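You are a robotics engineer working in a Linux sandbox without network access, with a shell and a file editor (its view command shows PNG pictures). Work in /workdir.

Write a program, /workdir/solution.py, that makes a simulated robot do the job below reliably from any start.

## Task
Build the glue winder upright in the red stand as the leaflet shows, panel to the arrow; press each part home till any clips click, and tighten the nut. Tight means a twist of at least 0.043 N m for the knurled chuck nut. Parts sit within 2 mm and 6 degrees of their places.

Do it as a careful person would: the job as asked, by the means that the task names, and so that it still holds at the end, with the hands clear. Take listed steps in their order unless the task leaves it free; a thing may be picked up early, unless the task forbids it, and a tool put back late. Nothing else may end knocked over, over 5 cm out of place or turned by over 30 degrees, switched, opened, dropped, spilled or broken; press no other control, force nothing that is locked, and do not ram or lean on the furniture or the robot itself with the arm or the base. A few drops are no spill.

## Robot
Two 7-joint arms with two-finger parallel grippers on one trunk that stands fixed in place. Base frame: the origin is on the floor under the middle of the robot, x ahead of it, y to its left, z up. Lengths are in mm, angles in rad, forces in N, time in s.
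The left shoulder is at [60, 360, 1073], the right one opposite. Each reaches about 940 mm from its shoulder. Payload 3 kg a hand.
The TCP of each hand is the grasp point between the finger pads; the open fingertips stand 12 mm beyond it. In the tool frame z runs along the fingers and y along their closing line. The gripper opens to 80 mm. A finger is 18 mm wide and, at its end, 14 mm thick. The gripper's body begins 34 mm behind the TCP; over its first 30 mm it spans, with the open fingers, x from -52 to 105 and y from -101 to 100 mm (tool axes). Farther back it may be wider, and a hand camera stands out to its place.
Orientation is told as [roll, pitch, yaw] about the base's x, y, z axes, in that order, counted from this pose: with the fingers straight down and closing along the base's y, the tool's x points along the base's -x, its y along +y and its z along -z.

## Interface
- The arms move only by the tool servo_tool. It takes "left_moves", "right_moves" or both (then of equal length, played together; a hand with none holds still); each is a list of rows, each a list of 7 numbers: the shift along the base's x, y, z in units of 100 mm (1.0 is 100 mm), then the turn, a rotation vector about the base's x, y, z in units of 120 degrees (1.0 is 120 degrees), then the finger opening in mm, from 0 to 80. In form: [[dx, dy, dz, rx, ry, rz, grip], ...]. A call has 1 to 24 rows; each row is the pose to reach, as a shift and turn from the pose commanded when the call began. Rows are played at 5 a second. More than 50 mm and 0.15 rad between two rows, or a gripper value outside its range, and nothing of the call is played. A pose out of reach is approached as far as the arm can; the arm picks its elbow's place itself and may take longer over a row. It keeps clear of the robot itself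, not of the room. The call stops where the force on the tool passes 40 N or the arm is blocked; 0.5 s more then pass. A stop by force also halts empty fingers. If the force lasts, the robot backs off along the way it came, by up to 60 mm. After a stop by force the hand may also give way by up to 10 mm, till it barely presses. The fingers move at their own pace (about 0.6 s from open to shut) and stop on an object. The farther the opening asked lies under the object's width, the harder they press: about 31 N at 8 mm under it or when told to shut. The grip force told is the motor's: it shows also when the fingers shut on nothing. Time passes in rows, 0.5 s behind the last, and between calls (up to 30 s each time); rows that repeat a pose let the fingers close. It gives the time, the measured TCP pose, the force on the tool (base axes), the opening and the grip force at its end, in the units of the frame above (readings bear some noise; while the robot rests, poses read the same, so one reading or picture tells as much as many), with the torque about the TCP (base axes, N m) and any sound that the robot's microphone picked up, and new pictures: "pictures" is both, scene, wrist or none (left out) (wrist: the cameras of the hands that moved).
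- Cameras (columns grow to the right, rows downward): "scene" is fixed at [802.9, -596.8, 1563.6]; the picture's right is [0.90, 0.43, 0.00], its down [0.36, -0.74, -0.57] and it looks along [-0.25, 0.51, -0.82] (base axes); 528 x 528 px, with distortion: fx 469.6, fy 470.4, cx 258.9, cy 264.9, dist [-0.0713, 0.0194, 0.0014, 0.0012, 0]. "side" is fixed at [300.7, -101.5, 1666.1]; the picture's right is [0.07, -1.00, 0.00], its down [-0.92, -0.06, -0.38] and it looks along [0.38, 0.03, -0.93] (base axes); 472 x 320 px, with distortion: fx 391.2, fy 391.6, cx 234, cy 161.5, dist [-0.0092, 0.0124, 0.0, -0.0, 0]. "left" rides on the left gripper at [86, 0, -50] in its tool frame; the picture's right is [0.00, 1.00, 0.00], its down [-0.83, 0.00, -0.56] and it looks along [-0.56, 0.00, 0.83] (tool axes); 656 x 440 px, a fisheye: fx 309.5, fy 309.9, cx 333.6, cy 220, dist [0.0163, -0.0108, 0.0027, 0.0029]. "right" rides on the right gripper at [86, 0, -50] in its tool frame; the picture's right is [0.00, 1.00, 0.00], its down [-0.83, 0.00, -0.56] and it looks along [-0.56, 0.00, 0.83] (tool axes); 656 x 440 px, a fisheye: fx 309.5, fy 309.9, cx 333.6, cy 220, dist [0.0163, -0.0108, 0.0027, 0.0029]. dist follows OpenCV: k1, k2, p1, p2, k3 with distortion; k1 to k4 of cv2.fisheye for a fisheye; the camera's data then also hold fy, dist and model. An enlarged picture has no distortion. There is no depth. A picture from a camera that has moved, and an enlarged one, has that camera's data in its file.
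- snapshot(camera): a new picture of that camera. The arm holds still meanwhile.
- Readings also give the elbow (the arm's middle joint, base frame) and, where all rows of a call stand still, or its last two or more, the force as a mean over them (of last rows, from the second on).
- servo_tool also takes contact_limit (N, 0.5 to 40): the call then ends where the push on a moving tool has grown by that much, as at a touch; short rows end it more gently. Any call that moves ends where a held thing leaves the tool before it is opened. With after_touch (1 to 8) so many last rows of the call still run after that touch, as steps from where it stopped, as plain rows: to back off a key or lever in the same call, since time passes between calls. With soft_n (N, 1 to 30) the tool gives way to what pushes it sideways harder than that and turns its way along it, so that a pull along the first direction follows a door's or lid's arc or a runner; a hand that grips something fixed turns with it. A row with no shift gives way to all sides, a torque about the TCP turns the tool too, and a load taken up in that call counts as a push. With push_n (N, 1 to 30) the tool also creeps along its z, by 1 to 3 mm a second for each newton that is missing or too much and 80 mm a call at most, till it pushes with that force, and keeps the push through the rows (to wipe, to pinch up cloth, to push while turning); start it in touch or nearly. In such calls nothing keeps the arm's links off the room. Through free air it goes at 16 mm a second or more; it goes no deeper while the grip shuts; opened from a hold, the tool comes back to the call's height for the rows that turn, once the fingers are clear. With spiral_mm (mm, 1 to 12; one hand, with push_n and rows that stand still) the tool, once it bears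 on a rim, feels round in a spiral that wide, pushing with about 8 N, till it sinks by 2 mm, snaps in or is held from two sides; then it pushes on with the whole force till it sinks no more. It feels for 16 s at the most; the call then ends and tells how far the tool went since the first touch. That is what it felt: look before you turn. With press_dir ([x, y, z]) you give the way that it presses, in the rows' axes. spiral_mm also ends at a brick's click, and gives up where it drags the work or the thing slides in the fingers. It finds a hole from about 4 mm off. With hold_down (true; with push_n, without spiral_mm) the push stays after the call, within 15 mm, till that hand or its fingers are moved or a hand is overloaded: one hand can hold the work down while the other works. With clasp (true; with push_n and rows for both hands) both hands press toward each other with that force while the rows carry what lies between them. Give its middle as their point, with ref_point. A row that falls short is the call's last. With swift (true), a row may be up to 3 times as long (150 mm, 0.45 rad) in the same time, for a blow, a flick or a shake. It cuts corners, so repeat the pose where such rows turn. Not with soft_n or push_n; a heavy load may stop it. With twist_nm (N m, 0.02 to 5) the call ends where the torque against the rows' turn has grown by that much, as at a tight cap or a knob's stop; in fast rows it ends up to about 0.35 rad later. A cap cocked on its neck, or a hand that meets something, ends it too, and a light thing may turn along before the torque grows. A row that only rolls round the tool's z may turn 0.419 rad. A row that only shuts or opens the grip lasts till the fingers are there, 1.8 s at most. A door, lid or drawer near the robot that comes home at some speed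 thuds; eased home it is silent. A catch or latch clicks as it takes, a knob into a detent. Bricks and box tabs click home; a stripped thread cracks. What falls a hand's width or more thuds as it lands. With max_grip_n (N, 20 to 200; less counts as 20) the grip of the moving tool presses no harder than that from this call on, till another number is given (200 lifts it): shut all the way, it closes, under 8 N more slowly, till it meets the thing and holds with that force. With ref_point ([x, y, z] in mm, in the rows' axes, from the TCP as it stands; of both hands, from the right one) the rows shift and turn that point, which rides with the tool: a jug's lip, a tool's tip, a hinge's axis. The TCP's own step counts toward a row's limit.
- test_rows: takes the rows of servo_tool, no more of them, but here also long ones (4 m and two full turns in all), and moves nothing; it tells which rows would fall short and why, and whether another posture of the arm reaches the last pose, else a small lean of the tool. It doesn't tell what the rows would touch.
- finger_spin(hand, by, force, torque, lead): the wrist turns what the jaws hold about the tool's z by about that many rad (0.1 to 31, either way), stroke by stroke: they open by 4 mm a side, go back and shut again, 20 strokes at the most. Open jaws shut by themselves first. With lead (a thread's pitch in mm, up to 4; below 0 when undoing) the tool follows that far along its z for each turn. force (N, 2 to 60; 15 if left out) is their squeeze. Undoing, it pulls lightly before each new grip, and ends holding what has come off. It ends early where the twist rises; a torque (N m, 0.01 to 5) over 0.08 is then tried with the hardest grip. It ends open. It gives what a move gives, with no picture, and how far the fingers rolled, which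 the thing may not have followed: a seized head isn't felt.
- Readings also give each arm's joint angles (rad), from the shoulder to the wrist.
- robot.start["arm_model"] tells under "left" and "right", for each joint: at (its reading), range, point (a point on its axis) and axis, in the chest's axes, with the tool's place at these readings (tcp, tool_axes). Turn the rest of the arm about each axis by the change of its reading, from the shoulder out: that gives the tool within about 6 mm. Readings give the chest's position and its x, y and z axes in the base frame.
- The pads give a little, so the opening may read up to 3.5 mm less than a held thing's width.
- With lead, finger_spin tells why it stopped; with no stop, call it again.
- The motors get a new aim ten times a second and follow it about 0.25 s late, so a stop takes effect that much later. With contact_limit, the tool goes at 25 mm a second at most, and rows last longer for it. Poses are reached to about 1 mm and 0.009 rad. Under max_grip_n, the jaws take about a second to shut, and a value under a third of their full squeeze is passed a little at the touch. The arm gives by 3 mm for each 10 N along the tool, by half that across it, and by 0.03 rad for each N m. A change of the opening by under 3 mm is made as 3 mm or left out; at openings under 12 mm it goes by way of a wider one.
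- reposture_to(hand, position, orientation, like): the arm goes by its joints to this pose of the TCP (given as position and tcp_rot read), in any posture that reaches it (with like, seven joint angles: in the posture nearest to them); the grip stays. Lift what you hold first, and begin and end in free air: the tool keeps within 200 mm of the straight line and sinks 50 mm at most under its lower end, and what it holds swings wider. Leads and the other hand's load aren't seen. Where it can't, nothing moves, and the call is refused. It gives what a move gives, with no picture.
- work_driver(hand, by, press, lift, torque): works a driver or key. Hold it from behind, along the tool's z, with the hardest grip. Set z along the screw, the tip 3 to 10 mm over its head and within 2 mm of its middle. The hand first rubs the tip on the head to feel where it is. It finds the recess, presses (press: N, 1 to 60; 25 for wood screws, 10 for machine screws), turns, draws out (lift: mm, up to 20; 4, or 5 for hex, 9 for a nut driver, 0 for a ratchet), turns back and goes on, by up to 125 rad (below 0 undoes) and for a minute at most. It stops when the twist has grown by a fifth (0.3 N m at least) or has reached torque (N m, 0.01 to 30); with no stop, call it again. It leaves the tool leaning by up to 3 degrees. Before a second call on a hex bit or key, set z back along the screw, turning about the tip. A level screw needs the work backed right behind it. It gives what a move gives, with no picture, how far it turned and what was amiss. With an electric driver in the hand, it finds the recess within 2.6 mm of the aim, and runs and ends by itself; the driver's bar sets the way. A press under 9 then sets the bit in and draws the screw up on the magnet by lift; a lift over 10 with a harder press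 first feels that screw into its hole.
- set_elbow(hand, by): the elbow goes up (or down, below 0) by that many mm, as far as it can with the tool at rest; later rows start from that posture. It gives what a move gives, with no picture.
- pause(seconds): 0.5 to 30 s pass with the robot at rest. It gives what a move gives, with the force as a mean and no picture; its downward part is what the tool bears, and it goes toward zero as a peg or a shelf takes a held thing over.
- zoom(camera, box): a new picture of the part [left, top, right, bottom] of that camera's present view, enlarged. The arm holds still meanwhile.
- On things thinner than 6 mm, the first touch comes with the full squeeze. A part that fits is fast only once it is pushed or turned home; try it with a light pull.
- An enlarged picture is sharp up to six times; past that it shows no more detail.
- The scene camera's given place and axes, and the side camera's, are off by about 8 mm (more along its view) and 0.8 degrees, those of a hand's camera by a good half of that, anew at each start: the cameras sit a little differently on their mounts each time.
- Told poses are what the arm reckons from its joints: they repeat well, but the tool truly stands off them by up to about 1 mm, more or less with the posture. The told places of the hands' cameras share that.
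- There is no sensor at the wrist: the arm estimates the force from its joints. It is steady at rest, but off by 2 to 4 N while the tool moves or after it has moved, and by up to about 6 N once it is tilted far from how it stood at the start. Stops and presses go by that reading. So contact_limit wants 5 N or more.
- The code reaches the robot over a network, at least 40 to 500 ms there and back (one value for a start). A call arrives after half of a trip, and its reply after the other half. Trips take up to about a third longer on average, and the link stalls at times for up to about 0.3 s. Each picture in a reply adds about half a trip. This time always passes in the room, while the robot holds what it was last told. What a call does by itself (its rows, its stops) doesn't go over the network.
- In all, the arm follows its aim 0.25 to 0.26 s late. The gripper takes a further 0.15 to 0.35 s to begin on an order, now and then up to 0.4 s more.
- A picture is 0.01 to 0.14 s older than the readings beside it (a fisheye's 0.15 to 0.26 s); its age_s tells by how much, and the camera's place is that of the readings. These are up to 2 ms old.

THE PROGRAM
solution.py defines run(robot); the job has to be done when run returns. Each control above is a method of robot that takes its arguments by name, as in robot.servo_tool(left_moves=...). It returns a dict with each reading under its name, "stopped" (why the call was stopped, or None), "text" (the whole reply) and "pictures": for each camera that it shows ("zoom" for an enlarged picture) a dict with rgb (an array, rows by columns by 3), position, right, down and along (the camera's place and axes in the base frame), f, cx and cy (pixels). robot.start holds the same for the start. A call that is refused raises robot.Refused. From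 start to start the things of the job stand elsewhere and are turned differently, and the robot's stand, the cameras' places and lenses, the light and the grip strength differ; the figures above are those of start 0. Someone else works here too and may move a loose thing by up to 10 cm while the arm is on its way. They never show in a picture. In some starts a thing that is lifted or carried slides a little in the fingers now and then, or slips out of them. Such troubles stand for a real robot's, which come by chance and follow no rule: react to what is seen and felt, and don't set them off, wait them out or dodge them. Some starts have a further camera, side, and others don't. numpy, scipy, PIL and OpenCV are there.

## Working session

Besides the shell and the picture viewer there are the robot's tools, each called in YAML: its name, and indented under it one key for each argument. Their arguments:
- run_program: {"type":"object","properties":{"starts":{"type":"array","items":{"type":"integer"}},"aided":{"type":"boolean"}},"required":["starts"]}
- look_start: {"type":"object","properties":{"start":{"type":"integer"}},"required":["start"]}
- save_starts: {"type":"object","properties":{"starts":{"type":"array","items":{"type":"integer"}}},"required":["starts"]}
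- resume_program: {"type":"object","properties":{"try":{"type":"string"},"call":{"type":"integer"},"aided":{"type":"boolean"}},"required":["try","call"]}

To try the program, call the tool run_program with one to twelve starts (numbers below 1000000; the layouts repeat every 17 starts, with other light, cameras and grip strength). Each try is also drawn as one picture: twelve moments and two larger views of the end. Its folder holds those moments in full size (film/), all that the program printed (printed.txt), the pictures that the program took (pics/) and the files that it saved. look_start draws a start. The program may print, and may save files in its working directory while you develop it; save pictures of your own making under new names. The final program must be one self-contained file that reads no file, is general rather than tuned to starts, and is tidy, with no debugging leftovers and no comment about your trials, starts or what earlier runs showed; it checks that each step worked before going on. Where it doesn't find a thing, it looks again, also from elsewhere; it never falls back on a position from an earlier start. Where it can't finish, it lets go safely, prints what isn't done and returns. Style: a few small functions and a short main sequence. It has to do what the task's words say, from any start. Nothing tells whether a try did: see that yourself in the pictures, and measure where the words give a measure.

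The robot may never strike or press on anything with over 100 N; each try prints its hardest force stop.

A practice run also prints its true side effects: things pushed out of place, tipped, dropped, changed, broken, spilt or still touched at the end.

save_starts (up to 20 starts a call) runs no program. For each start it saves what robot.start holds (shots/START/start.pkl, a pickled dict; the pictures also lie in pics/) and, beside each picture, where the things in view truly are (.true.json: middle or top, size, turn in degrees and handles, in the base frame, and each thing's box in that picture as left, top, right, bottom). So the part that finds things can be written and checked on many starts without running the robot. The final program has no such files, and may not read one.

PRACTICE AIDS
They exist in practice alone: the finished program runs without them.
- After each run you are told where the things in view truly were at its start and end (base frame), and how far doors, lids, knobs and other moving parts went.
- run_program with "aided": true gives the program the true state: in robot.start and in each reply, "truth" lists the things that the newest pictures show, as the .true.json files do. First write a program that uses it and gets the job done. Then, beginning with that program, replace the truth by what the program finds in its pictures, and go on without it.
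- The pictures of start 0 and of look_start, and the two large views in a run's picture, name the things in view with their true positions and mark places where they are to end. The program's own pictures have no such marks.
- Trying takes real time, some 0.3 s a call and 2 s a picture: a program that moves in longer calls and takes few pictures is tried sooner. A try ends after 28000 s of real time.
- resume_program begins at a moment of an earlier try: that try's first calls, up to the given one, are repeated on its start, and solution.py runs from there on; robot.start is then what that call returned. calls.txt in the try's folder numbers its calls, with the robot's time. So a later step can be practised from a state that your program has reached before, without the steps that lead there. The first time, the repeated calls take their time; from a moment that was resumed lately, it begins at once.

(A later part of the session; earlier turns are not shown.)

View /tmp/a.jpg

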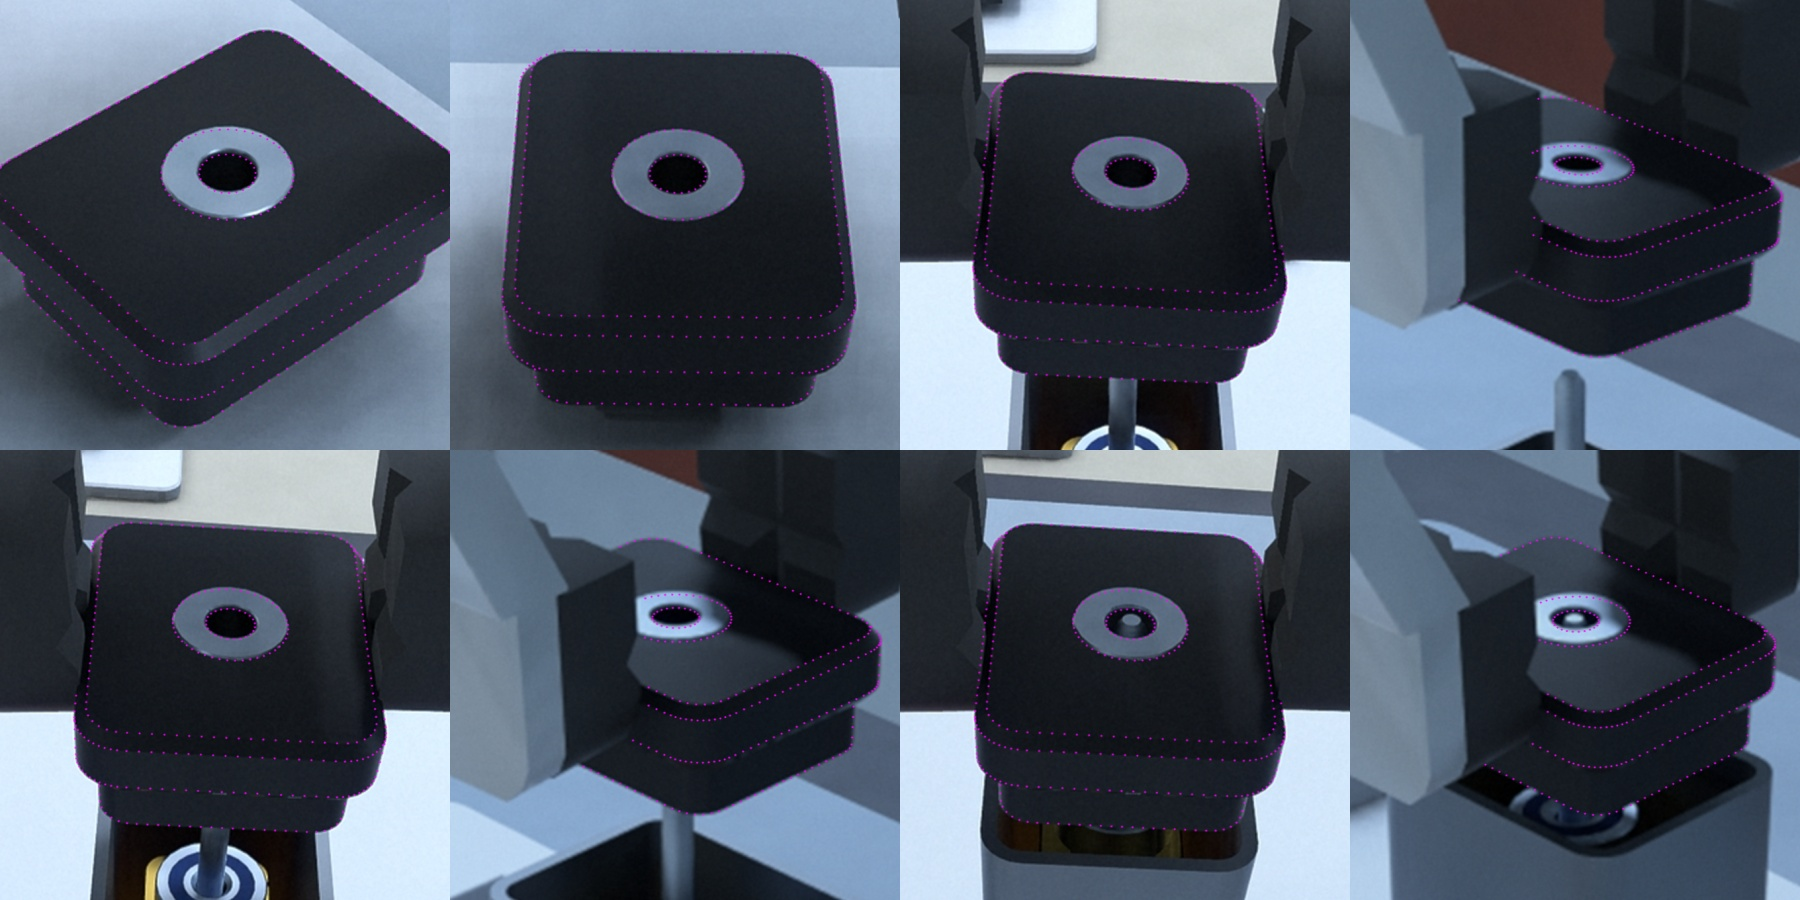

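```bash
cd /workdir; wc -l src/* dev/*.py; cat src/a_head.py src/b_shape.py src/c_models.py src/c_parts.py
```

```text
    72 src/a_head.py
   150 src/b_shape.py
    95 src/c_models.py
    59 src/c_parts.py
   191 src/d_vision.py
    69 src/d_wsearch.py
   175 src/e_arm.py
   169 src/f_room.py
   131 src/h_survey.py
   202 src/i_plan.py
   112 src/j_hands.py
   158 src/k_build.py
    70 dev/base0.py
    13 dev/bench.py
     6 dev/bench2.py
    11 dev/board.py
    25 dev/cal1.py
    38 dev/cal2.py
    17 dev/cal3.py
    35 dev/col1.py
    14 dev/crop1.py
    22 dev/det1.py
    26 dev/det2.py
    22 dev/det3.py
    14 dev/det4.py
    29 dev/dims.py
    69 dev/dry.py
    24 dev/e1.py
    30 dev/e2.py
     9 dev/e3.py
     6 dev/e4.py
    49 dev/e5.py
    18 dev/e6.py
    14 dev/e7.py
    64 dev/e8.py
    15 dev/e9.py
    97 dev/fitdims.py
    37 dev/harness.py
    56 dev/harness2.py
    13 dev/kit.py
    25 dev/lay.py
     6 dev/leaf.py
     2 dev/lib.py
     9 dev/m1.py
     9 dev/m2.py
    19 dev/m3.py
    10 dev/mont.py
     1 dev/n.py
    37 dev/plan1.py
    12 dev/plan2.py
     6 dev/plan3.py
    18 dev/rect.py
    14 dev/resurvey.py
    15 dev/rib.py
    53 dev/specs.py
     1 dev/stands.py
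    21 dev/tiles.py
    20 dev/tri.py
    18 dev/tri2.py
    20 dev/tri3.py
    31 dev/tri4.py
    22 dev/tri5.py
    13 dev/tri6.py
    24 dev/tri7.py
     5 dev/v.py
    22 dev/why.py
    24 dev/why2.py
  2883 total
"""Builds the glue winder in the red stand, part by part, as its leaflet shows.

Every part has a small 3D model. Its pose is found by fitting the model's edges to enlarged pictures of the
hand cameras. One hand carries a part, the other one looks on, and each step is checked before the next begins.
Lengths are in mm, forces in N, and poses are 4 x 4 matrices in the base frame.
"""
import itertools
from dataclasses import dataclass, replace

import cv2
import numpy as np
from scipy.spatial import cKDTree
from scipy.spatial.transform import Rotation

X, Y, Z = np.eye(3)


class Trouble(Exception):
    """A step did not work."""


# ---------------------------------------------------------------- poses

def pose(at=(0, 0, 0), rot=np.eye(3)):
    matrix = np.eye(4)
    matrix[:3, :3], matrix[:3, 3] = rot, at
    return matrix


def shift(x=0.0, y=0.0, z=0.0):
    return pose((x, y, z))


def turn(axis, degrees):
    return pose(rot=Rotation.from_rotvec(np.radians(degrees) * np.asarray(axis, float)).as_matrix())


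def nudge(step):
    """The pose for a shift and a rotation vector, six numbers in all."""
    return pose(step[:3], Rotation.from_rotvec(step[3:]).as_matrix())


def inverse(p):
    return pose(-p[:3, :3].T @ p[:3, 3], p[:3, :3].T)


def apply(p, points):
    return np.asarray(points, float) @ p[:3, :3].T + p[:3, 3]


def unit(v):
    v = np.asarray(v, float)
    return v / (np.linalg.norm(v, axis=-1, keepdims=True) + 1e-12)


def rotvec(a, b):
    """The rotation vector that turns pose a into pose b, in the base's axes."""
    return Rotation.from_matrix(b[:3, :3] @ a[:3, :3].T).as_rotvec()


def angle(a, b):
    return np.degrees(np.linalg.norm(rotvec(a, b)))


def distance(a, b):
    return np.linalg.norm(a[:3, 3] - b[:3, 3])


def heading(v):
    return np.degrees(np.arctan2(v[1], v[0]))


# ---------------------------------------------------------------- shapes

# The ranges of hue (degrees), saturation and brightness in which each colour may show.
COLOURS = {
    "red": ((-12, 12), (0.3, 1), (0.15, 1)), "copper": ((10, 32), (0.24, 1), (0.2, 1)),
    "orange": ((17, 35), (0.33, 1), (0.12, 1)), "gold": ((38, 62), (0.26, 1), (0.12, 1)),
    "green": ((125, 180), (0.25, 1), (0.08, 1)), "blue": ((212, 232), (0.45, 1), (0.22, 1)),
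    "black": ((-30, 330), (0, 0.5), (0, 0.33)), "white": ((-30, 330), (0, 0.19), (0.25, 1)),
    "steel": ((-30, 330), (0, 0.38), (0.3, 1)), "grey": ((-30, 330), (0, 0.38), (0.2, 1)),
    "any": ((-30, 330), (0, 1), (0, 1)),
}


def outline(z, a, b=None, r=None):
    """28 points round a rounded rectangle a x b at height z, or round a circle of diameter a."""
    b, r = (a, a / 2) if b is None else (b, r)
    arc = np.radians(np.arange(4)[:, None] * 90 + np.linspace(0, 90, 7)).ravel()
    corner = np.repeat([[1, 1], [-1, 1], [-1, -1], [1, -1]], 7, axis=0) * (a / 2 - r, b / 2 - r)
    return np.c_[corner + r * np.c_[np.cos(arc), np.sin(arc)], np.full(28, float(z))]


def solid(*profile, at=np.eye(4)):
    """A skin over outlines, listed from the bottom's middle outward and up; a word sets the colour from there on."""
    rings, colours, colour = [], [], None
    for item in profile:
        if isinstance(item, str):
            colour = item
        else:
            rings.append(apply(at, outline(*item) if isinstance(item, tuple) else item))
            colours.append(colour)
    return np.array(rings), colours[1:]


def patch(colour, corners, at):
    """A flat, printed mark with these corners (anticlockwise), just over the plane z = 0 of the pose."""
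    ring = np.asarray(corners, float)[np.arange(28) * len(corners) // 28, :2]
    return solid(colour, np.c_[ring, np.zeros(28)], np.tile([*ring.mean(axis=0), 0], (28, 1)), at=at @ shift(z=0.05))


class Shape:
    """The triangles of some solids, with dots on their faces and points on all edges that may show in a picture."""

    def __init__(self, *solids, spacing=1.0, dots=300):
        triangles, self.colours, edges = [], [], []
        for rings, colours in solids:
            ahead = np.roll(rings, -1, axis=1)
            normals = unit(np.cross(ahead[1:] - rings[:-1], rings[1:] - ahead[:-1]))
            for i, colour in enumerate(colours):
                for corners in ((rings[i], ahead[i], ahead[i + 1]), (rings[i], ahead[i + 1], rings[i + 1])):
                    band = np.stack(corners, axis=1)
                    band = band[np.linalg.norm(np.cross(band[:, 1] - band[:, 0], band[:, 2] - band[:, 0]), axis=1) > 1e-6]
                    triangles.append(band)
                    self.colours += [colour] * len(band)
                real = np.flatnonzero(np.linalg.norm(normals[i], axis=1) > 0.5)
                edges += [(rings[i, k], rings[i + 1, k], normals[i, j], normals[i, k], False)
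                          for j, k in zip(np.roll(real, 1), real)]
            for i in range(len(rings)):
                below, above = max(i - 1, 0), min(i, len(colours) - 1)
                border = below == above or colours[below] != colours[above]
                edges += [(p, q, m, n, border) for p, q, m, n in zip(rings[i], ahead[i], normals[below], normals[above])]
        self.triangles, self.colours = np.concatenate(triangles), np.array(self.colours)
        self.low, self.high = self.triangles.min(axis=(0, 1)), self.triangles.max(axis=(0, 1))
        self.middle, self.radius = (self.low + self.high) / 2, np.linalg.norm(self.high - self.low) / 2
        self._sample([e for e in edges if np.linalg.norm(e[1] - e[0]) > 1e-3], spacing)
        self._sprinkle(dots)
        self.sketches = {}

    def _sprinkle(self, count):
        first, second, third = self.triangles.transpose(1, 0, 2)
        normals = np.cross(second - first, third - first)
        areas = np.cumsum(np.linalg.norm(normals, axis=1))
        face = np.searchsorted(areas, (np.arange(count) + 0.5) / count * areas[-1])
        shares = np.random.default_rng(0).dirichlet([1, 1, 1], count)
        self.dots, self.normals = np.einsum("nk,nkj->nj", shares, self.triangles[face]), unit(normals[face])
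        self.dot_colours = np.array([list(COLOURS).index(colour) for colour in self.colours[face]])

    def _sample(self, edges, spacing):
        start, end, first, second, border = map(np.array, zip(*edges))
        length = np.linalg.norm(end - start, axis=1)
        count = np.ceil(length / spacing).astype(int)
        edge = np.repeat(np.arange(len(count)), count)
        share = (np.arange(len(edge)) - np.repeat(np.cumsum(count) - count, count) + 0.5) / count[edge]
        self.points = start[edge] + share[:, None] * (end - start)[edge]
        self.tangents, self.lengths = unit(end - start)[edge], (length / count)[edge]
        self.sides = np.stack([first[edge], second[edge]])
        self.marked = (border | (np.sum(first * second, axis=1) < 0.8))[edge]

    def first_hits(self, eye, rays):
        """How far along each ray from the eye the shape is met, in ray lengths, and on which triangle."""
        corners = self.triangles - eye
        walls = np.cross(corners[:, [2, 0, 1]], corners[:, [1, 2, 0]])
        volume = np.sum(walls[:, 0] * corners[:, 0], axis=1)
        facing = np.flatnonzero(volume > 1e-6)
        if not len(facing):
            return np.full(len(rays), np.inf), np.zeros(len(rays), int)
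        shares = [rays @ (walls[facing, k] / volume[facing, None]).T for k in range(3)]
        nearness = np.where((shares[0] >= 0) & (shares[1] >= 0) & (shares[2] >= 0), sum(shares), 0)
        return 1 / np.maximum(nearness.max(axis=1), 1e-9), facing[nearness.argmax(axis=1)]

    def edges_from(self, eye):
        """The numbers of the edge points that show from the eye, and how much each counts."""
        facing = np.sum(self.sides * (eye - self.points), axis=2) > 0
        rim = facing[0] != facing[1]
        chosen = np.flatnonzero(rim | (self.marked & facing[0]))
        chosen = chosen[~self.hides(eye, self.points[chosen])]
        return chosen, self.lengths[chosen] * np.where(rim[chosen], 1, 0.5)

    def dots_from(self, eye):
        chosen = np.flatnonzero(np.sum(unit(eye - self.dots) * self.normals, axis=1) > 0.2)
        return chosen[~self.hides(eye, self.dots[chosen])]

    def sketch_from(self, eye):
        """Fewer edge points with their weights, and dots, as they show from about there; kept for the next time."""
        away = np.linalg.norm(eye - self.middle)
        key = (*np.round(7 * (eye - self.middle) / away), np.round(np.log(away)))
        if key not in self.sketches:
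            chosen, weights = self.edges_from(eye)
            shares = np.searchsorted(np.cumsum(weights), (np.arange(160) + 0.5) / 160 * weights.sum())
            kept, counts = np.unique(chosen[shares], return_counts=True)
            self.sketches[key] = kept, counts, self.dots_from(eye)
        return self.sketches[key]

    def hides(self, eye, points):
        rays = points - eye
        return (1 - self.first_hits(eye, rays)[0]) * np.linalg.norm(rays, axis=1) > 0.25


@dataclass(eq=False)
class Thing:
    """A shape at a pose."""
    shape: Shape
    pose: np.ndarray

    @property
    def middle(self):
        return apply(self.pose, self.shape.middle)

    @property
    def dots(self):
        return apply(self.pose, self.shape.dots)

    def hides(self, eye, points):
        back = inverse(self.pose)
        eye, points = apply(back, eye), apply(back, points)
        rays = unit(points - eye)
        near = np.linalg.norm(np.cross(rays, self.shape.middle - eye), axis=1) < self.shape.radius
        hidden = np.zeros(len(points), bool)
        if near.any():
            hidden[near] = self.shape.hides(eye, points[near])
        return hidden


# ---------------------------------------------------------------- the kit and the gripper

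def slab(z, wide, near, far):
    return outline(z, wide, far - near, 0) + (0, (near + far) / 2, 0)


def block(low, high, colour="steel"):
    size, foot = np.subtract(high, low), np.add(high, low)[:2] / 2
    return solid(colour, (0, 0), (0, *size[:2], 0), (size[2], *size[:2], 0), (size[2], 0), at=shift(*foot, low[2]))


def post(x, y, width, height):
    return solid("any", (0, width), (height, width), (height, 0), at=shift(x, y))


def at_pins(*profile):
    return [solid(*profile, at=shift(x=x)) for x in (-10.6, 10.6)]


def housing_shape():
    tube, bore, front = (32, 26, 4), (28.8, 22.8, 2.5), shift(y=-13) @ turn(X, 90)
    ribs = [item for z in np.arange(5.1, 21, 3) for item in ((z - 0.3, *tube), "any", (z + 0.3, *tube), "grey")]
    return Shape(solid("grey", (0, *bore), (0, *tube), *ribs, (90, *tube), (90, *bore), "any", (0, *bore)),
                 patch("black", [(-10, 25), (10, 25), (10, 84), (-10, 84)], front),
                 *[patch("blue", outline(0, 10), front @ shift(y=z, z=0.3)) for z in (33, 74)], dots=900)


STAND = Shape(
    solid("red", (0, 70, 70, 6.1), (12.45, 70, 70, 6.1), (13.25, 68.4, 68.4, 5.3), (13.25, 44.6, 38.6, 10.1),
          (19.25, 44.6, 38.6, 10.1), (19.25, 32.45, 26.45, 4), (13.3, 32.45, 26.45, 4), (13.3, 0)),
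    patch("white", [(-26, -22.1), (-19, -32.2), (-12, -22.1)], shift(z=13.25)), dots=900)

SHAPES = {
    "tail piece": Shape(solid(
        "black", (0, 0), (0, 32, 26, 4), (6.1, 32, 26, 4), (7.1, 30, 24, 3), (7.1, 28.4, 22.4, 2.7),
        (13.1, 28.4, 22.4, 2.7), (13.1, 25.9, 19.9, 1.5), (7.1, 25.9, 19.9, 1.5), (7.1, 0))),
    "contact board": Shape(solid(
        "blue", (0, 0), (0, 24.95, 19.15, 0.6), (2.3, 24.95, 19.15, 0.6), (2.3, 8.8), "steel", (3, 5.3), (3.2, 0))),
    "cell sleeve": Shape(
        solid("white", (0, 17), (0, 25, 18.75, 0.5), (27.1, 25, 18.75, 0.5), (27.1, 17), "any", (0, 17)),
        *at_pins("white", (27.1, 2.45), (40.4, 2.45), (41.8, 1), (41.8, 0))),
    "cell": Shape(solid(
        "green", (0, 0), (0, 16.45), (27.75, 16.45), "red", (32.3, 16.45), (32.3, 6), "steel", (33.8, 6), (33.8, 0))),
    "control board": Shape(
        solid("green", (0, 0), (0, 26.6, 19.4, 0.7), (2.45, 26.6, 19.4, 0.7), (2.45, 8, 8, 0),
              "black", (2.75, 8, 8, 0), (2.75, 0)),
        *at_pins("green", (2.45, 3), (0, 3))),
    "motor mount": Shape(
        solid("orange", (0, 0), (0, 26.4, 19.25, 1.15), (13.9, 26.4, 19.25, 1.15), (13.9, 16, 12.5, 1),
              (5, 16, 12.5, 1), (5, 0)),
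        *at_pins("orange", (13.9, 3.05), (0, 3.05))),
    "motor": Shape(solid(
        "black", (0, 0), (0, 15.45, 12.05, 3.5), (2.5, 15.45, 12.05, 3.5), "steel", (20.35, 15.45, 12.05, 3.5),
        (20.85, 14.45, 11.05, 3), (20.85, 4), "gold", (22.85, 4), (22.85, 0))),
    "gearbox": Shape(solid(
        "gold", (0, 0), (0, 18.4, 14.9, 2.7), (18.35, 18.4, 14.9, 2.7), (18.35, 3),
        "steel", (42.3, 3), (43.4, 1.6), (43.4, 0))),
    "bearing": Shape(solid(
        "steel", (0, 4.8), (0, 12.7), (5.2, 12.7), (5.2, 10.05), "blue", (5.2, 6.55), "steel", (5.2, 4.8), (0, 4.8))),
    "housing": housing_shape(),
    "nose piece": Shape(solid(
        "black", (0, 4.4), (0, 28.3, 22.25, 3), (5.85, 28.3, 22.25, 3), (5.85, 32, 26, 4), (9.9, 32, 26, 4),
        (10.9, 30, 24, 3), (10.9, 10.3), "steel", (10.9, 4.4), "black", (0, 4.4))),
    "chuck body": Shape(solid(
        "gold", (0, 5), (0, 12.65), (10, 12.65), (10, 9.1), (18.7, 9.1), (18.7, 5.5), (0, 5))),
    "collet": Shape(solid(
        "steel", (0, 0), (0, 4.9), (9.45, 4.9), "copper", (9.45, 6.3), (13.15, 6.3), (13.15, 3.85), (11, 2.2), (11, 0))),
    "rod": Shape(solid("steel", (0, 0), (0, 1.86), (89.7, 1.86), (94.2, 1.45), (94.2, 0))),
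    "nut": Shape(solid("blue", (0, 9), (0, 15.95), (15.6, 15.95), (15.6, 5.6), (14.6, 3), (0, 9))),
}

FINGER = Shape(
    solid("black", slab(-4.9, 0, 5, 5), slab(-4.9, 17.1, 0, 9.45), slab(10.45, 17.1, 0, 9.45), slab(12.5, 10.65, 0, 9.45),
          slab(12.5, 0, 5, 5)),
    solid("white", slab(-4.9, 17.1, 9.45, 14.4), slab(10.45, 17.1, 9.45, 14.2), slab(12.5, 10.65, 9.45, 14.2),
          slab(12.5, 0, 12, 12)),
    solid("white", slab(-37.2, 19.7, 17.8, 28.4), slab(-22.05, 21, 17.4, 25.1), slab(-4.9, 17.1, 8.15, 15.65)),
    solid("white", slab(-37.2, 19.7, 11.5, 17.8), slab(-23.2, 21, 11.5, 17.4), slab(-22.05, 20.3, 12.7, 17.4),
          slab(-22.05, 0, 15, 15)), spacing=0.7)
PAD = np.array([[-8.7, 0, -4.7], [-8.7, 0, 10.3], [-5.8, 0, 12.55], [5.8, 0, 12.55], [8.7, 0, 10.3], [8.7, 0, -4.7]])
HAND = np.array([[(-21, -102, -100), (21, 102, -34)], [(-53, -20, -78), (-20, 20, -41)], [(70, -14, -84), (97, 14, -46)],
                 [(97, -14, -78), (108, 14, -55)], [(20, -9, -100), (80, 9, -66)], [(-46, -46, -150), (46, 46, -100)]], float)
PALM = Shape(*[block(*box) for box in HAND[:5]], spacing=50)

ROD_IN_HOLDER = Shape(solid("grey", (0, 13), (24, 13), (24, 3)), solid("any", (24, 1.86), (94.2, 1.86), (94.2, 0)))
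BOLTS = Shape(block((-11, -53, 0), (11, 53, 3)), *[post(0, y, 9, 7) for y in (-44.5, 44.5)], dots=500)
BOARD = Shape(solid("any", (0, 140, 260, 6), (5, 140, 260, 6), (5, 0)), spacing=4)
POSTS = {"left board": Shape(post(35, -98, 12, 12.5), post(-35, 30, 12, 12.5), dots=150),
         "right board": Shape(post(-35, -97, 10, 12.5), post(35, -97, 16, 10), post(35, -38, 17, 12), post(-35, 97, 13, 29))}
LEAFLET = Shape(solid("any", (-2, 0), (-2, 420, 326, 0), (0, 420, 326, 0), (0, 0), at=turn(X, 54) @ shift(y=163)),
                patch("white", [(-210, 0), (210, 0), (210, 10), (-210, 10)], turn(X, 54)), spacing=8, dots=2500)
NEXT_KIT = Shape(block((270, 6, 0), (372, 98, 5)), block((288, 30, 5), (352, 78, 24)), block((420, 22, 0), (560, 85, 35)),
                 solid("any", slab(0, 440, 168, 400), slab(270, 440, 364, 400), at=shift(x=488)), spacing=100, dots=4000)

UPRIGHT, UPSIDE_DOWN, ON_FRONT, ON_BACK, ON_SIDE = np.eye(4), turn(X, 180), turn(X, 90), turn(X, -90), turn(Y, 90)


@dataclass(eq=False)
class Part:
    """What the leaflet tells of a part. Heights on it count from its bottom, those in the build from the stand's foot."""
    name: str
    colour: str  # by which it is sought
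    seat: float  # the height of its bottom over that of its last gate
    gates: dict  # the parts that guide it on its way down, each with the height on it where that begins
    tips: tuple  # the heights on it at which the fingertips may end, the best first
    top: float  # the height up to which the pads can hold it
    sides: tuple = ()  # the turns of a hand that closes along its y at which it fits the fingers; none if it is round
    press: float = 4.0
    drop: float = 0.0  # how far over its seat it is let go, where the fingers can't follow it
    rests: tuple = (UPRIGHT,)  # how it is likely to lie
    mark: float = None  # the height up to which it catches the eye, if not all of it does

    @property
    def shape(self):
        return SHAPES[self.name]

    @property
    def base(self):
        return list(self.gates)[-1]

    def width(self, side):
        """How wide it is between the pads of a hand that is turned by side."""
        corners = self.shape.triangles.reshape(-1, 3)
        return 2 * np.max(corners[corners[:, 2] > self.tips[0]] @ turn(Z, side)[:3, 1])

    def stances(self, tumbled):
        """The rests and yaws in which to look for it: the likely ones, or all if it may have tumbled."""
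        rests = (UPRIGHT, UPSIDE_DOWN, ON_FRONT, *((ON_BACK, ON_SIDE) if self.sides else ())) if tumbled else self.rests
        count = int(np.clip(self.shape.radius, 12, 30))
        return [(rest, 180 * i / count) for rest in rests
                for i in range(2 * count if abs(rest[2, 2]) < 0.5 else count if self.sides else 1)]


ACROSS_Y, EITHER_WAY = (0, 180), (0, 180, 90, 270)
PARTS = {part.name: part for part in [
    Part("tail piece", "black", 14.1, {"stand": 19.25}, (8.6,), 13.1, EITHER_WAY, 8),
    Part("contact board", "blue", 7.1, {"tail piece": 13.1}, (0.4,), 2.3, ACROSS_Y, drop=6),
    Part("cell sleeve", "white", 9.5, {"tail piece": 13.1}, (12, 19, 5), 27.1, EITHER_WAY, 26, rests=(ON_FRONT,)),
    Part("cell", "green", 0.8, {"cell sleeve": 27.1}, (28.5, 8), 32.3, rests=(UPRIGHT, ON_FRONT)),
    Part("control board", "green", 34.55, {"cell sleeve": 41.8}, (-2.5, 0), 2.45, ACROSS_Y),
    Part("motor mount", "orange", 37.95, {"cell sleeve": 41.8}, (2, 9), 13.9, EITHER_WAY, 22),
    Part("motor", "steel", 5.1, {"motor mount": 13.9}, (10.5, 15), 20.4, EITHER_WAY, 10),
    Part("gearbox", "gold", 15.5, {"motor": 22.85}, (3, 14), 18.3, EITHER_WAY, 8),
    Part("bearing", "blue", 18.4, {"gearbox": 43.4}, (0.8,), 5.2),
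    Part("housing", "grey", 7.1, {"gearbox": 18.35, "motor mount": 13.9, "tail piece": 13.1}, (64, 40, 10), 90,
         EITHER_WAY, rests=(ON_FRONT, ON_BACK), mark=24),
    Part("nose piece", "black", 84.15, {"gearbox": 43.4, "housing": 90}, (6.6,), 10.4, EITHER_WAY),
    Part("chuck body", "gold", 35.0, {"gearbox": 43.4}, (0.8,), 10, rests=(ON_FRONT,)),
    Part("collet", "copper", 9.3, {"chuck body": 18.7}, (10.2,), 13.1),
    Part("rod", "steel", 1.0, {"collet": 13.15}, (66, 40), 94),
    Part("nut", "blue", 10.0, {"rod": 80, "chuck body": 18.7}, (3, 9), 15.6),
]}
```

```bash
cd /workdir; cat src/e_arm.py src/f_room.py
```

```text
# ---------------------------------------------------------------- the arms

DOWNWARD = pose(rot=np.diag([-1.0, 1.0, -1.0]))
SPARE_AT_LEAST, SPARE_AT_EASE = np.full(7, 0.08), np.array([0.5, 0.2, 1.2, 0.17, 1.0, 0.55, 0.2])  # rad, off the joints' ends


def swing_and_roll(tool):
    """A tool's orientation as a roll about the vertical, then a swing (a rotation vector) away from straight down."""
    swing = unit(np.cross(-Z, tool[:3, 2])) * np.arccos(np.clip(-tool[2, 2], -1, 1))
    return np.r_[swing, heading(Rotation.from_rotvec(-swing).apply(-tool[:3, 0]))]


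def path(start, goal, rises=(0, 0), whole_turns=0, speed=45.0):
    """Poses a row apart, eased at both ends: up by the first rise, straight across and down by the second."""
    first, last = np.r_[start[:3, 3], swing_and_roll(start)], np.r_[goal[:3, 3], swing_and_roll(goal)]
    last[6] = first[6] + (last[6] - first[6] + 180) % 360 - 180 + 360 * whole_turns
    corners = np.array([first, first, last, last])
    corners[1:3, 2] += rises
    legs = np.diff(corners, axis=0)
    turns = np.hypot(np.linalg.norm(legs[:, 3:6], axis=1), np.radians(legs[:, 6]))
    times = np.r_[0, np.cumsum(np.maximum(np.linalg.norm(legs[:, :3], axis=1) / speed, turns / 0.125) + 1e-6)]
    count = int(np.ceil(times[-1] + (1.0 if times[-1] > 0.4 else 0)))
    steps = np.minimum(np.minimum(np.arange(count) + 1, count - np.arange(count)) / 2, 1)
    rows = np.array([np.interp(np.cumsum(steps) / steps.sum() * times[-1], times, column) for column in corners.T]).T
    return [nudge(row[:6]) @ turn(Z, row[6]) @ DOWNWARD for row in rows]


class Chain:
    """The joints of one arm."""

    def __init__(self, start, side):
        model, chest = start["arm_model"][side], pose(start["chest position"], np.transpose(start["chest axes"]))
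        self.zero, (low, high) = np.array(model["at"]), np.transpose(model["range"])
        self.low, self.high = low + (0.04, 0.04, 0.04, 0.5, 0.04, 0.04, 0.04), high - 0.04
        self.points, self.axes = apply(chest, model["point"]), unit(model["axis"]) @ chest[:3, :3].T
        self.tool = chest @ pose(model["tcp"], np.transpose(model["tool_axes"]))

    def forward(self, joints):
        """The tool's pose, and a point and the axis of each joint."""
        link, points, axes = np.eye(4), [], []
        turns = Rotation.from_rotvec(self.axes * (joints - self.zero)[:, None]).as_matrix()
        for point, axis, rot in zip(self.points, self.axes, turns):
            points.append(apply(link, point))
            axes.append(link[:3, :3] @ axis)
            link = link @ pose(point - rot @ point, rot)
        return link @ self.tool, np.array(points), np.array(axes)

    def solve(self, goal, joints, spare=0.0, tries=14):
        """Joint angles near these that reach the goal with that much to spare, or None."""
        low, high = self.low + spare, self.high - spare
        for _ in range(tries):
            tool, points, axes = self.forward(joints)
            error = np.r_[(goal[:3, 3] - tool[:3, 3]) / 300, rotvec(tool, goal)]
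            if np.abs(error).max() < 0.004:
                return joints
            slopes = np.r_[np.cross(axes, tool[:3, 3] - points).T / 300, axes.T]
            ease = np.clip(np.minimum(joints - low, high - joints) / 0.5, 0.2, 1) ** 2
            upward = np.eye(7)[2] * np.clip(-0.1 * joints[2], -0.03, 0.03) * (np.abs(error).max() > 0.03)
            step = upward + ease * (slopes.T @ np.linalg.solve(slopes * ease @ slopes.T + 1e-3 * np.eye(6), error - slopes @ upward))
            joints = np.clip(joints + step * min(1, 0.5 / np.abs(step).max()), low, high)
        return None

    def reach(self, goal, spare=SPARE_AT_LEAST):
        """Joint angles that reach the goal with the elbow up, or None."""
        if np.linalg.norm(apply(goal, -207 * Z) - self.points[0]) > 810:
            return None
        facing, middle = np.radians(heading(goal[:3, 3] - self.points[0])), (self.low[6] + self.high[6]) / 2
        roll = (facing + np.radians(swing_and_roll(goal)[3]) - middle + np.pi) % (2 * np.pi) - np.pi + middle
        return self.solve(goal, np.clip([facing, 0.6, 0, 1.9, 0, 0.65, roll], self.low + spare, self.high - spare), spare, 25)

    def balls(self, joints, with_hand=False):
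        """Middles and radii of balls that cover the arm from the shoulder to the flange, or to the fingers."""
        tool, points, axes = self.forward(joints)
        shoulder, elbow, wrist = points[[0, 3, 4]]
        ends = [(0, 0, -215), (0, 0, -150), (0, -55, -65), (0, 55, -65), (70, 0, -70), (0, 0, -20)][:6 if with_hand else 2]
        middles = np.array([*np.linspace(shoulder, elbow, 3), *np.linspace(elbow, wrist, 5)[1:4], wrist + 60 * axes[5],
                            wrist - 60 * axes[5], *apply(tool, ends)])
        return middles, np.array([90, 90, 90, 75, 75, 80, 62, 62, 62, 58, 58, 58, 50, 55][:len(middles)])


class Arm:
    """One arm with its gripper and its hand camera."""

    def __init__(self, robot, side):
        self.robot, self.side, self.chain = robot, side, Chain(robot.start, side)
        self.lens = robot.start["pictures"][side]
        self.read(robot.start)
        self.aim, self.grip, self.load, self.grasp = self.tool, 80.0, None, None
        axes = np.transpose([self.lens[key] for key in ("right", "down", "along")])
        self.mount = inverse(self.tool) @ pose(self.lens["position"], Rotation.from_matrix(axes).as_matrix())
        self.home = self.high_up(pose(self.chain.points[0] * (2, 1.06, 1)) @ DOWNWARD)

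    def read(self, reply):
        at, rot, self.width, force, joints = (reply[f"{self.side}_{key}"] for key in (
            "position", "tcp_rot", "gripper_width", "contact_force", "joint angles"))
        self.tool = pose(at, Rotation.from_euler("xyz", rot).as_matrix()) @ DOWNWARD
        self.force, self.joints, self.reply = np.array(force), np.array(joints), reply

    def play(self, poses, grip=None, rest=0, **options):
        """Aims at the poses, one a row, and rests for some rows. Gives the reason if it was stopped."""
        self.grip = self.grip if grip is None else float(np.clip(grip, 0, 80))
        poses = [*poses, *poses[-1:] * rest]
        while poses:
            count = len(poses) if len(poses) <= 22 else 18
            rows = [[*((p - self.aim)[:3, 3] / 100).tolist(), *(rotvec(self.aim, p) / np.radians(120)).tolist(), self.grip]
                    for p in poses[:count]]
            self.read(self.robot.servo_tool(**{f"{self.side}_moves": rows}, **options))
            if self.reply["stopped"]:
                self.aim = self.tool
                return self.reply["stopped"]
            self.aim, poses = poses[count - 1], poses[count:]
        return None

    def go(self, poses, grip=None, rest=0, **options):
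        """As play, where nothing should stop the arm."""
        if self.play(poses, grip, rest, **options):
            raise Trouble(f"the {self.side} arm was {self.reply['stopped']}")

    def set_grip(self, opening, rest=1, **options):
        self.go([self.aim], opening, rest, **options)

    def aim_for(self, tool):
        """The aim that brings the tool to this pose, given how far it stands off its aim now."""
        return tool @ inverse(self.tool) @ self.aim

    def home_in(self, tool):
        """Goes slowly down to the pose, or till it touches. A small roll makes the arm finish even its shortest step."""
        aim = shift(z=2) @ tool
        for _ in range(4):
            touched = self.play([*path(self.aim, aim @ turn(Z, 1.2), speed=4), aim], rest=1, contact_limit=8)
            off = (self.tool - tool)[:3, 3]
            note('    home_in',off,self.force,touched and 'TOUCH')
            if touched or np.all(np.abs(off) < (0.7, 0.7, 0.35)):
                break
            aim = pose(self.aim[:3, 3] - off * (0.5, 0.5, 1), tool[:3, :3])
        if distance(self.tool, tool) > 3:
            raise Trouble(f"something is in the way of the {self.side} hand")

    def refold(self, tool, joints):
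        """Goes by the joints to a pose in free air, in about this posture."""
        rot = Rotation.from_matrix((tool @ inverse(DOWNWARD))[:3, :3]).as_euler("xyz")
        self.read(self.robot.reposture_to(hand=self.side, position=tool[:3, 3].tolist(), orientation=rot.tolist(), like=joints.tolist()))
        self.aim = tool if distance(tool, self.tool) < 3 else self.tool

    def high_up(self, tool):
        """The pose with the same orientation and bearing in which the wrist stands high over the table."""
        shoulder = self.chain.points[0]
        wrist = shoulder + 400 * unit((apply(tool, -207 * Z) - shoulder) * (1, 1, 0)) + 230 * Z
        return pose(wrist + 207 * tool[:3, 2], tool[:3, :3])

    def effort(self, tool):
        """A cost that is low for poses near the shoulder with the camera on the robot's side."""
        out = tool[:3, 3] - self.chain.points[0]
        return np.linalg.norm(out) / 500 + 0.2 * tool[:3, 0] @ unit(out)

    def held(self):
        """The part in the fingers, at its place in the room."""
        return Thing(self.load.shape, self.tool @ self.load.pose)

    def fingers(self):
        return [Thing(FINGER, self.tool @ turn(Z, side) @ shift(y=self.width / 2)) for side in (0, 180)]

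    def zoom(self, point, radius):
        """An enlarged picture of a ball round a point."""
        x, y, z = apply(inverse(self.tool @ self.mount), point)
        slant, lens = np.arctan2(np.hypot(x, y), z), self.lens
        slant *= 1 + sum(k * slant ** (2 * i + 2) for i, k in enumerate(lens["dist"]))
        middle = np.array([lens["cx"], lens["cy"]]) + lens["f"] * slant * unit([x, y])
        size = np.array(lens["rgb"].shape[1::-1])
        half = np.clip(lens["f"] * np.arctan(radius / np.linalg.norm([x, y, z])), 30, size.min() / 2 - 1)
        middle = np.clip(middle, half, size - half - 1)
        box = np.round(np.r_[middle - half, middle + half]).astype(int).tolist()
        return self.robot.zoom(camera=self.side, box=box)["pictures"]["zoom"]


# ---------------------------------------------------------------- moving about

TABLE_HEIGHT = 740.0  # a first guess, till the stand is found


def finger_boxes(narrowest, widest):
    """Boxes round the fingers between two openings, in the tool's axes."""
    boxes = np.array([[(-8.7, 0, -5), (8.7, 14.2, 10.3)], [(-6, 0, 10), (6, 14.2, 12.4)], [(-10.5, 8, -36), (10.5, 27, -5)]])
    boxes += np.array([[0, narrowest / 2, 0], [0, widest / 2, 0]])
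    return np.r_[boxes, np.sort(boxes * (1, -1, 1), axis=1)]


def hand_boxes(opening, load=None):
    """Boxes round the fingers, the hand and what it holds, in the tool's axes."""
    held = [] if load is None else [[(each.min(axis=0), each.max(axis=0)) for each in np.array_split(
        load.dots[np.argsort(load.shape.dots[:, 2])], 4)]]
    return np.concatenate([finger_boxes(0, opening), HAND, *held])


def gap(boxes, tool, points):
    """The least gap between boxes on the tool and these points."""
    local = apply(inverse(tool), points[np.abs(points - tool[:3, 3]).max(axis=1) < 190])
    return np.maximum(boxes[:, :1] - local, local - boxes[:, 1:]).max(axis=2).min(initial=100)


def lowest(boxes, tool):
    return tool[2, 3] + np.minimum(boxes[:, 0] * tool[2, :3], boxes[:, 1] * tool[2, :3]).sum(axis=1).min()


class Room:
    """The two arms and what is known of their surroundings."""

    def __init__(self, robot):
        self.arms = [Arm(robot, side) for side in ("left", "right")]
        self.things, self.built, self.misses, self.table = {}, ["stand"], {}, TABLE_HEIGHT

    def other(self, arm):
        return self.arms[arm is self.arms[0]]

    def nearest_arm(self, point):
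        return min(self.arms, key=lambda arm: np.linalg.norm(arm.chain.points[0] - point))

    def loose(self):
        return [name for name in self.things if name in PARTS and name not in self.built]

    def lose(self, name):
        """Notes that a part isn't where it was thought to be."""
        self.misses.setdefault(name, []).append(self.things.pop(name).middle)

    def screens(self):
        return [thing for name, thing in self.things.items() if name not in (*POSTS, "bolts")]

    def dots(self, without=()):
        return np.concatenate([np.zeros((0, 3))] + [t.dots for name, t in self.things.items() if name not in without])

    def floor(self, points, margin=0.0):
        """The height of the table or the board under each point, the boards taken wider by the margin."""
        boards = [np.abs(apply(inverse(self.things[name].pose), points)[..., :2]) < BOARD.high[:2] + margin for name in POSTS]
        return self.table + BOARD.high[2] * np.any(np.all(boards, axis=-1), axis=0)

    def on_table(self, point):
        x, y, _ = apply(inverse(self.things["stand"].pose), point)
        return -315 < x < 400 and -240 < y < 220

    def has_place_for(self, part, thing):
        """Whether a part may be there: on the table, not in another thing and not where it was looked for in vain."""
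        others, (along, behind, _) = cKDTree(self.dots(without=POSTS)), apply(inverse(self.things["leaflet"].pose), thing.middle)
        return (self.on_table(thing.middle) and (behind < 0 or abs(along) > LEAFLET.high[0]) and -12 < thing.dots[:, 2].min() - self.table < 25
                and np.mean(others.query(thing.dots)[0] < 2) < 0.15
                and all(np.linalg.norm(thing.middle - miss) > 6 for miss in self.misses.get(part.name, ())))

    def links_leeway(self, arm, joints, dots):
        """How much more room than needed the arm's links have from the table and the things."""
        middles, radii = arm.chain.balls(joints)
        low = middles[:, 2] - radii < dots[:, 2].max(initial=self.table) + 15
        gaps = np.linalg.norm(middles[low, None] - dots[::3], axis=2) - radii[low, None]
        return min(np.min(middles[:, 2] - radii) - self.table - 15, gaps.min(initial=100) - 10)

    def arms_leeway(self, arm, joints):
        """How much more room than needed the arm has from the other one."""
        other = self.other(arm)
        (mine, my_radii), (theirs, their_radii) = arm.chain.balls(joints, True), other.chain.balls(other.joints, True)
        return np.min(np.linalg.norm(mine[:, None] - theirs, axis=2) - my_radii[:, None] - their_radii) - 20

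    def follow(self, arm, joints, poses, dots):
        """The joint angles at the end of these poses, or None if the arm can't go through them."""
        def leeway():
            return np.array([self.links_leeway(arm, joints, dots), self.arms_leeway(arm, joints)])

        wanted = np.minimum(leeway() - 3, -6)
        for tool in poses:
            joints = arm.chain.solve(tool, joints)
            if joints is None or np.any(leeway() < wanted):
                return None
        return joints

    def route(self, arm, start, joints, goal, opening):
        """The lowest clear way to the goal and the joint angles there, or None."""
        def room_at(tool):
            return min(gap(boxes, tool, dots), lowest(boxes, tool) - self.table - 4)

        boxes, dots, climb = hand_boxes(opening, arm.load), self.dots(), (goal - start)[2, 3]
        wanted = min(12, room_at(start) - 0.5, room_at(goal) - 0.5)
        roll = (swing_and_roll(goal)[3] - swing_and_roll(start)[3] + 180) % 360 - 180
        ways = [(0, 0), (25, 25), *[np.maximum((climb, -climb), 0) + more for more in (0, 30, 70, 120, 180)],
                *itertools.product((0, 50, 110), repeat=2)]
        for whole_turns in (0, -int(np.sign(roll))):
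            clear = (path(start, goal, rises, whole_turns) for rises in ways
                     if all(room_at(tool) >= wanted for tool in path(start, goal, rises, whole_turns, speed=12)))
            for poses in itertools.islice(clear, 3):
                end = self.follow(arm, joints, poses, dots)
                if end is not None:
                    return poses, end
        return None

    def try_move(self, arm, goal, grip=None, rest=7):
        """Moves the arm to the goal if there is a clear way, and tells whether there was one."""
        if distance(arm.aim, goal) < 3 and angle(arm.aim, goal) < 1 and grip in (None, arm.grip):
            return True
        way = self.route(arm, arm.aim, arm.joints, goal, max(arm.width, arm.grip if grip is None else grip))
        if way:
            arm.go(way[0], grip, rest)
        return bool(way)

    def refold_for(self, arm, goal):
        """Lifts the hand high and there folds the arm as the goal needs it. Tells whether that could be done."""
        postures = (arm.chain.reach(goal, spare) for spare in (SPARE_AT_EASE, SPARE_AT_LEAST))
        ways = (self.route(arm, goal, joints, arm.high_up(goal), arm.width) for joints in postures if joints is not None)
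        way = next(filter(None, ways), None)
        if not way:
            return False
        if not self.try_move(arm, arm.high_up(arm.aim), rest=0):
            self.park(self.other(arm), refold=False)
            arm.go(path(arm.aim, arm.high_up(arm.aim), (60, 0), speed=20))
        note('  refold',arm.side,arm.joints,way[1])
        arm.refold(arm.high_up(goal), way[1])
        return True

    def move(self, arm, goal, grip=None, rest=7):
        """Moves the arm to the goal, if need be with the other arm out of the way and in another posture."""
        if self.try_move(arm, goal, grip, rest):
            return
        self.park(self.other(arm))
        if not (self.try_move(arm, goal, grip, rest) or self.refold_for(arm, goal) and self.try_move(arm, goal, grip, rest)):
            raise Trouble(f"the {arm.side} arm finds no clear way")

    def park(self, arm, refold=True):
        if not self.try_move(arm, arm.home, rest=0) and refold:
            self.refold_for(arm, arm.home)

    def hands(self):
        return [thing for arm in self.arms for thing in (*arm.fingers(), Thing(PALM, arm.tool))]

    def look(self, arm, point, radius, screens=()):
        return View(arm.zoom(point, radius), arm.tool, arm.mount, [*self.hands(), *screens])

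    def go_to_see(self, arm, point, stations):
        """Brings the arm's camera to the first (azimuth, elevation, distance) from the point that it can reach."""
        boxes, dots = hand_boxes(80), self.dots()
        for azimuth, elevation, away in stations:
            tool = pose(point) @ turn(Z, azimuth) @ turn(Y, -max(35 - elevation, 0)) @ DOWNWARD
            tool[:3, 3] += apply(turn(Z, azimuth) @ turn(Y, elevation), -away * X) - tool[:3, :3] @ arm.mount[:3, 3]
            if gap(boxes, tool, dots) > 20 and lowest(boxes, tool) > self.table + 30:
                joints = arm.chain.reach(tool)
                if joints is not None and self.arms_leeway(arm, joints) > 0 and self.try_move(arm, tool, 80):
                    return True
        return False
```

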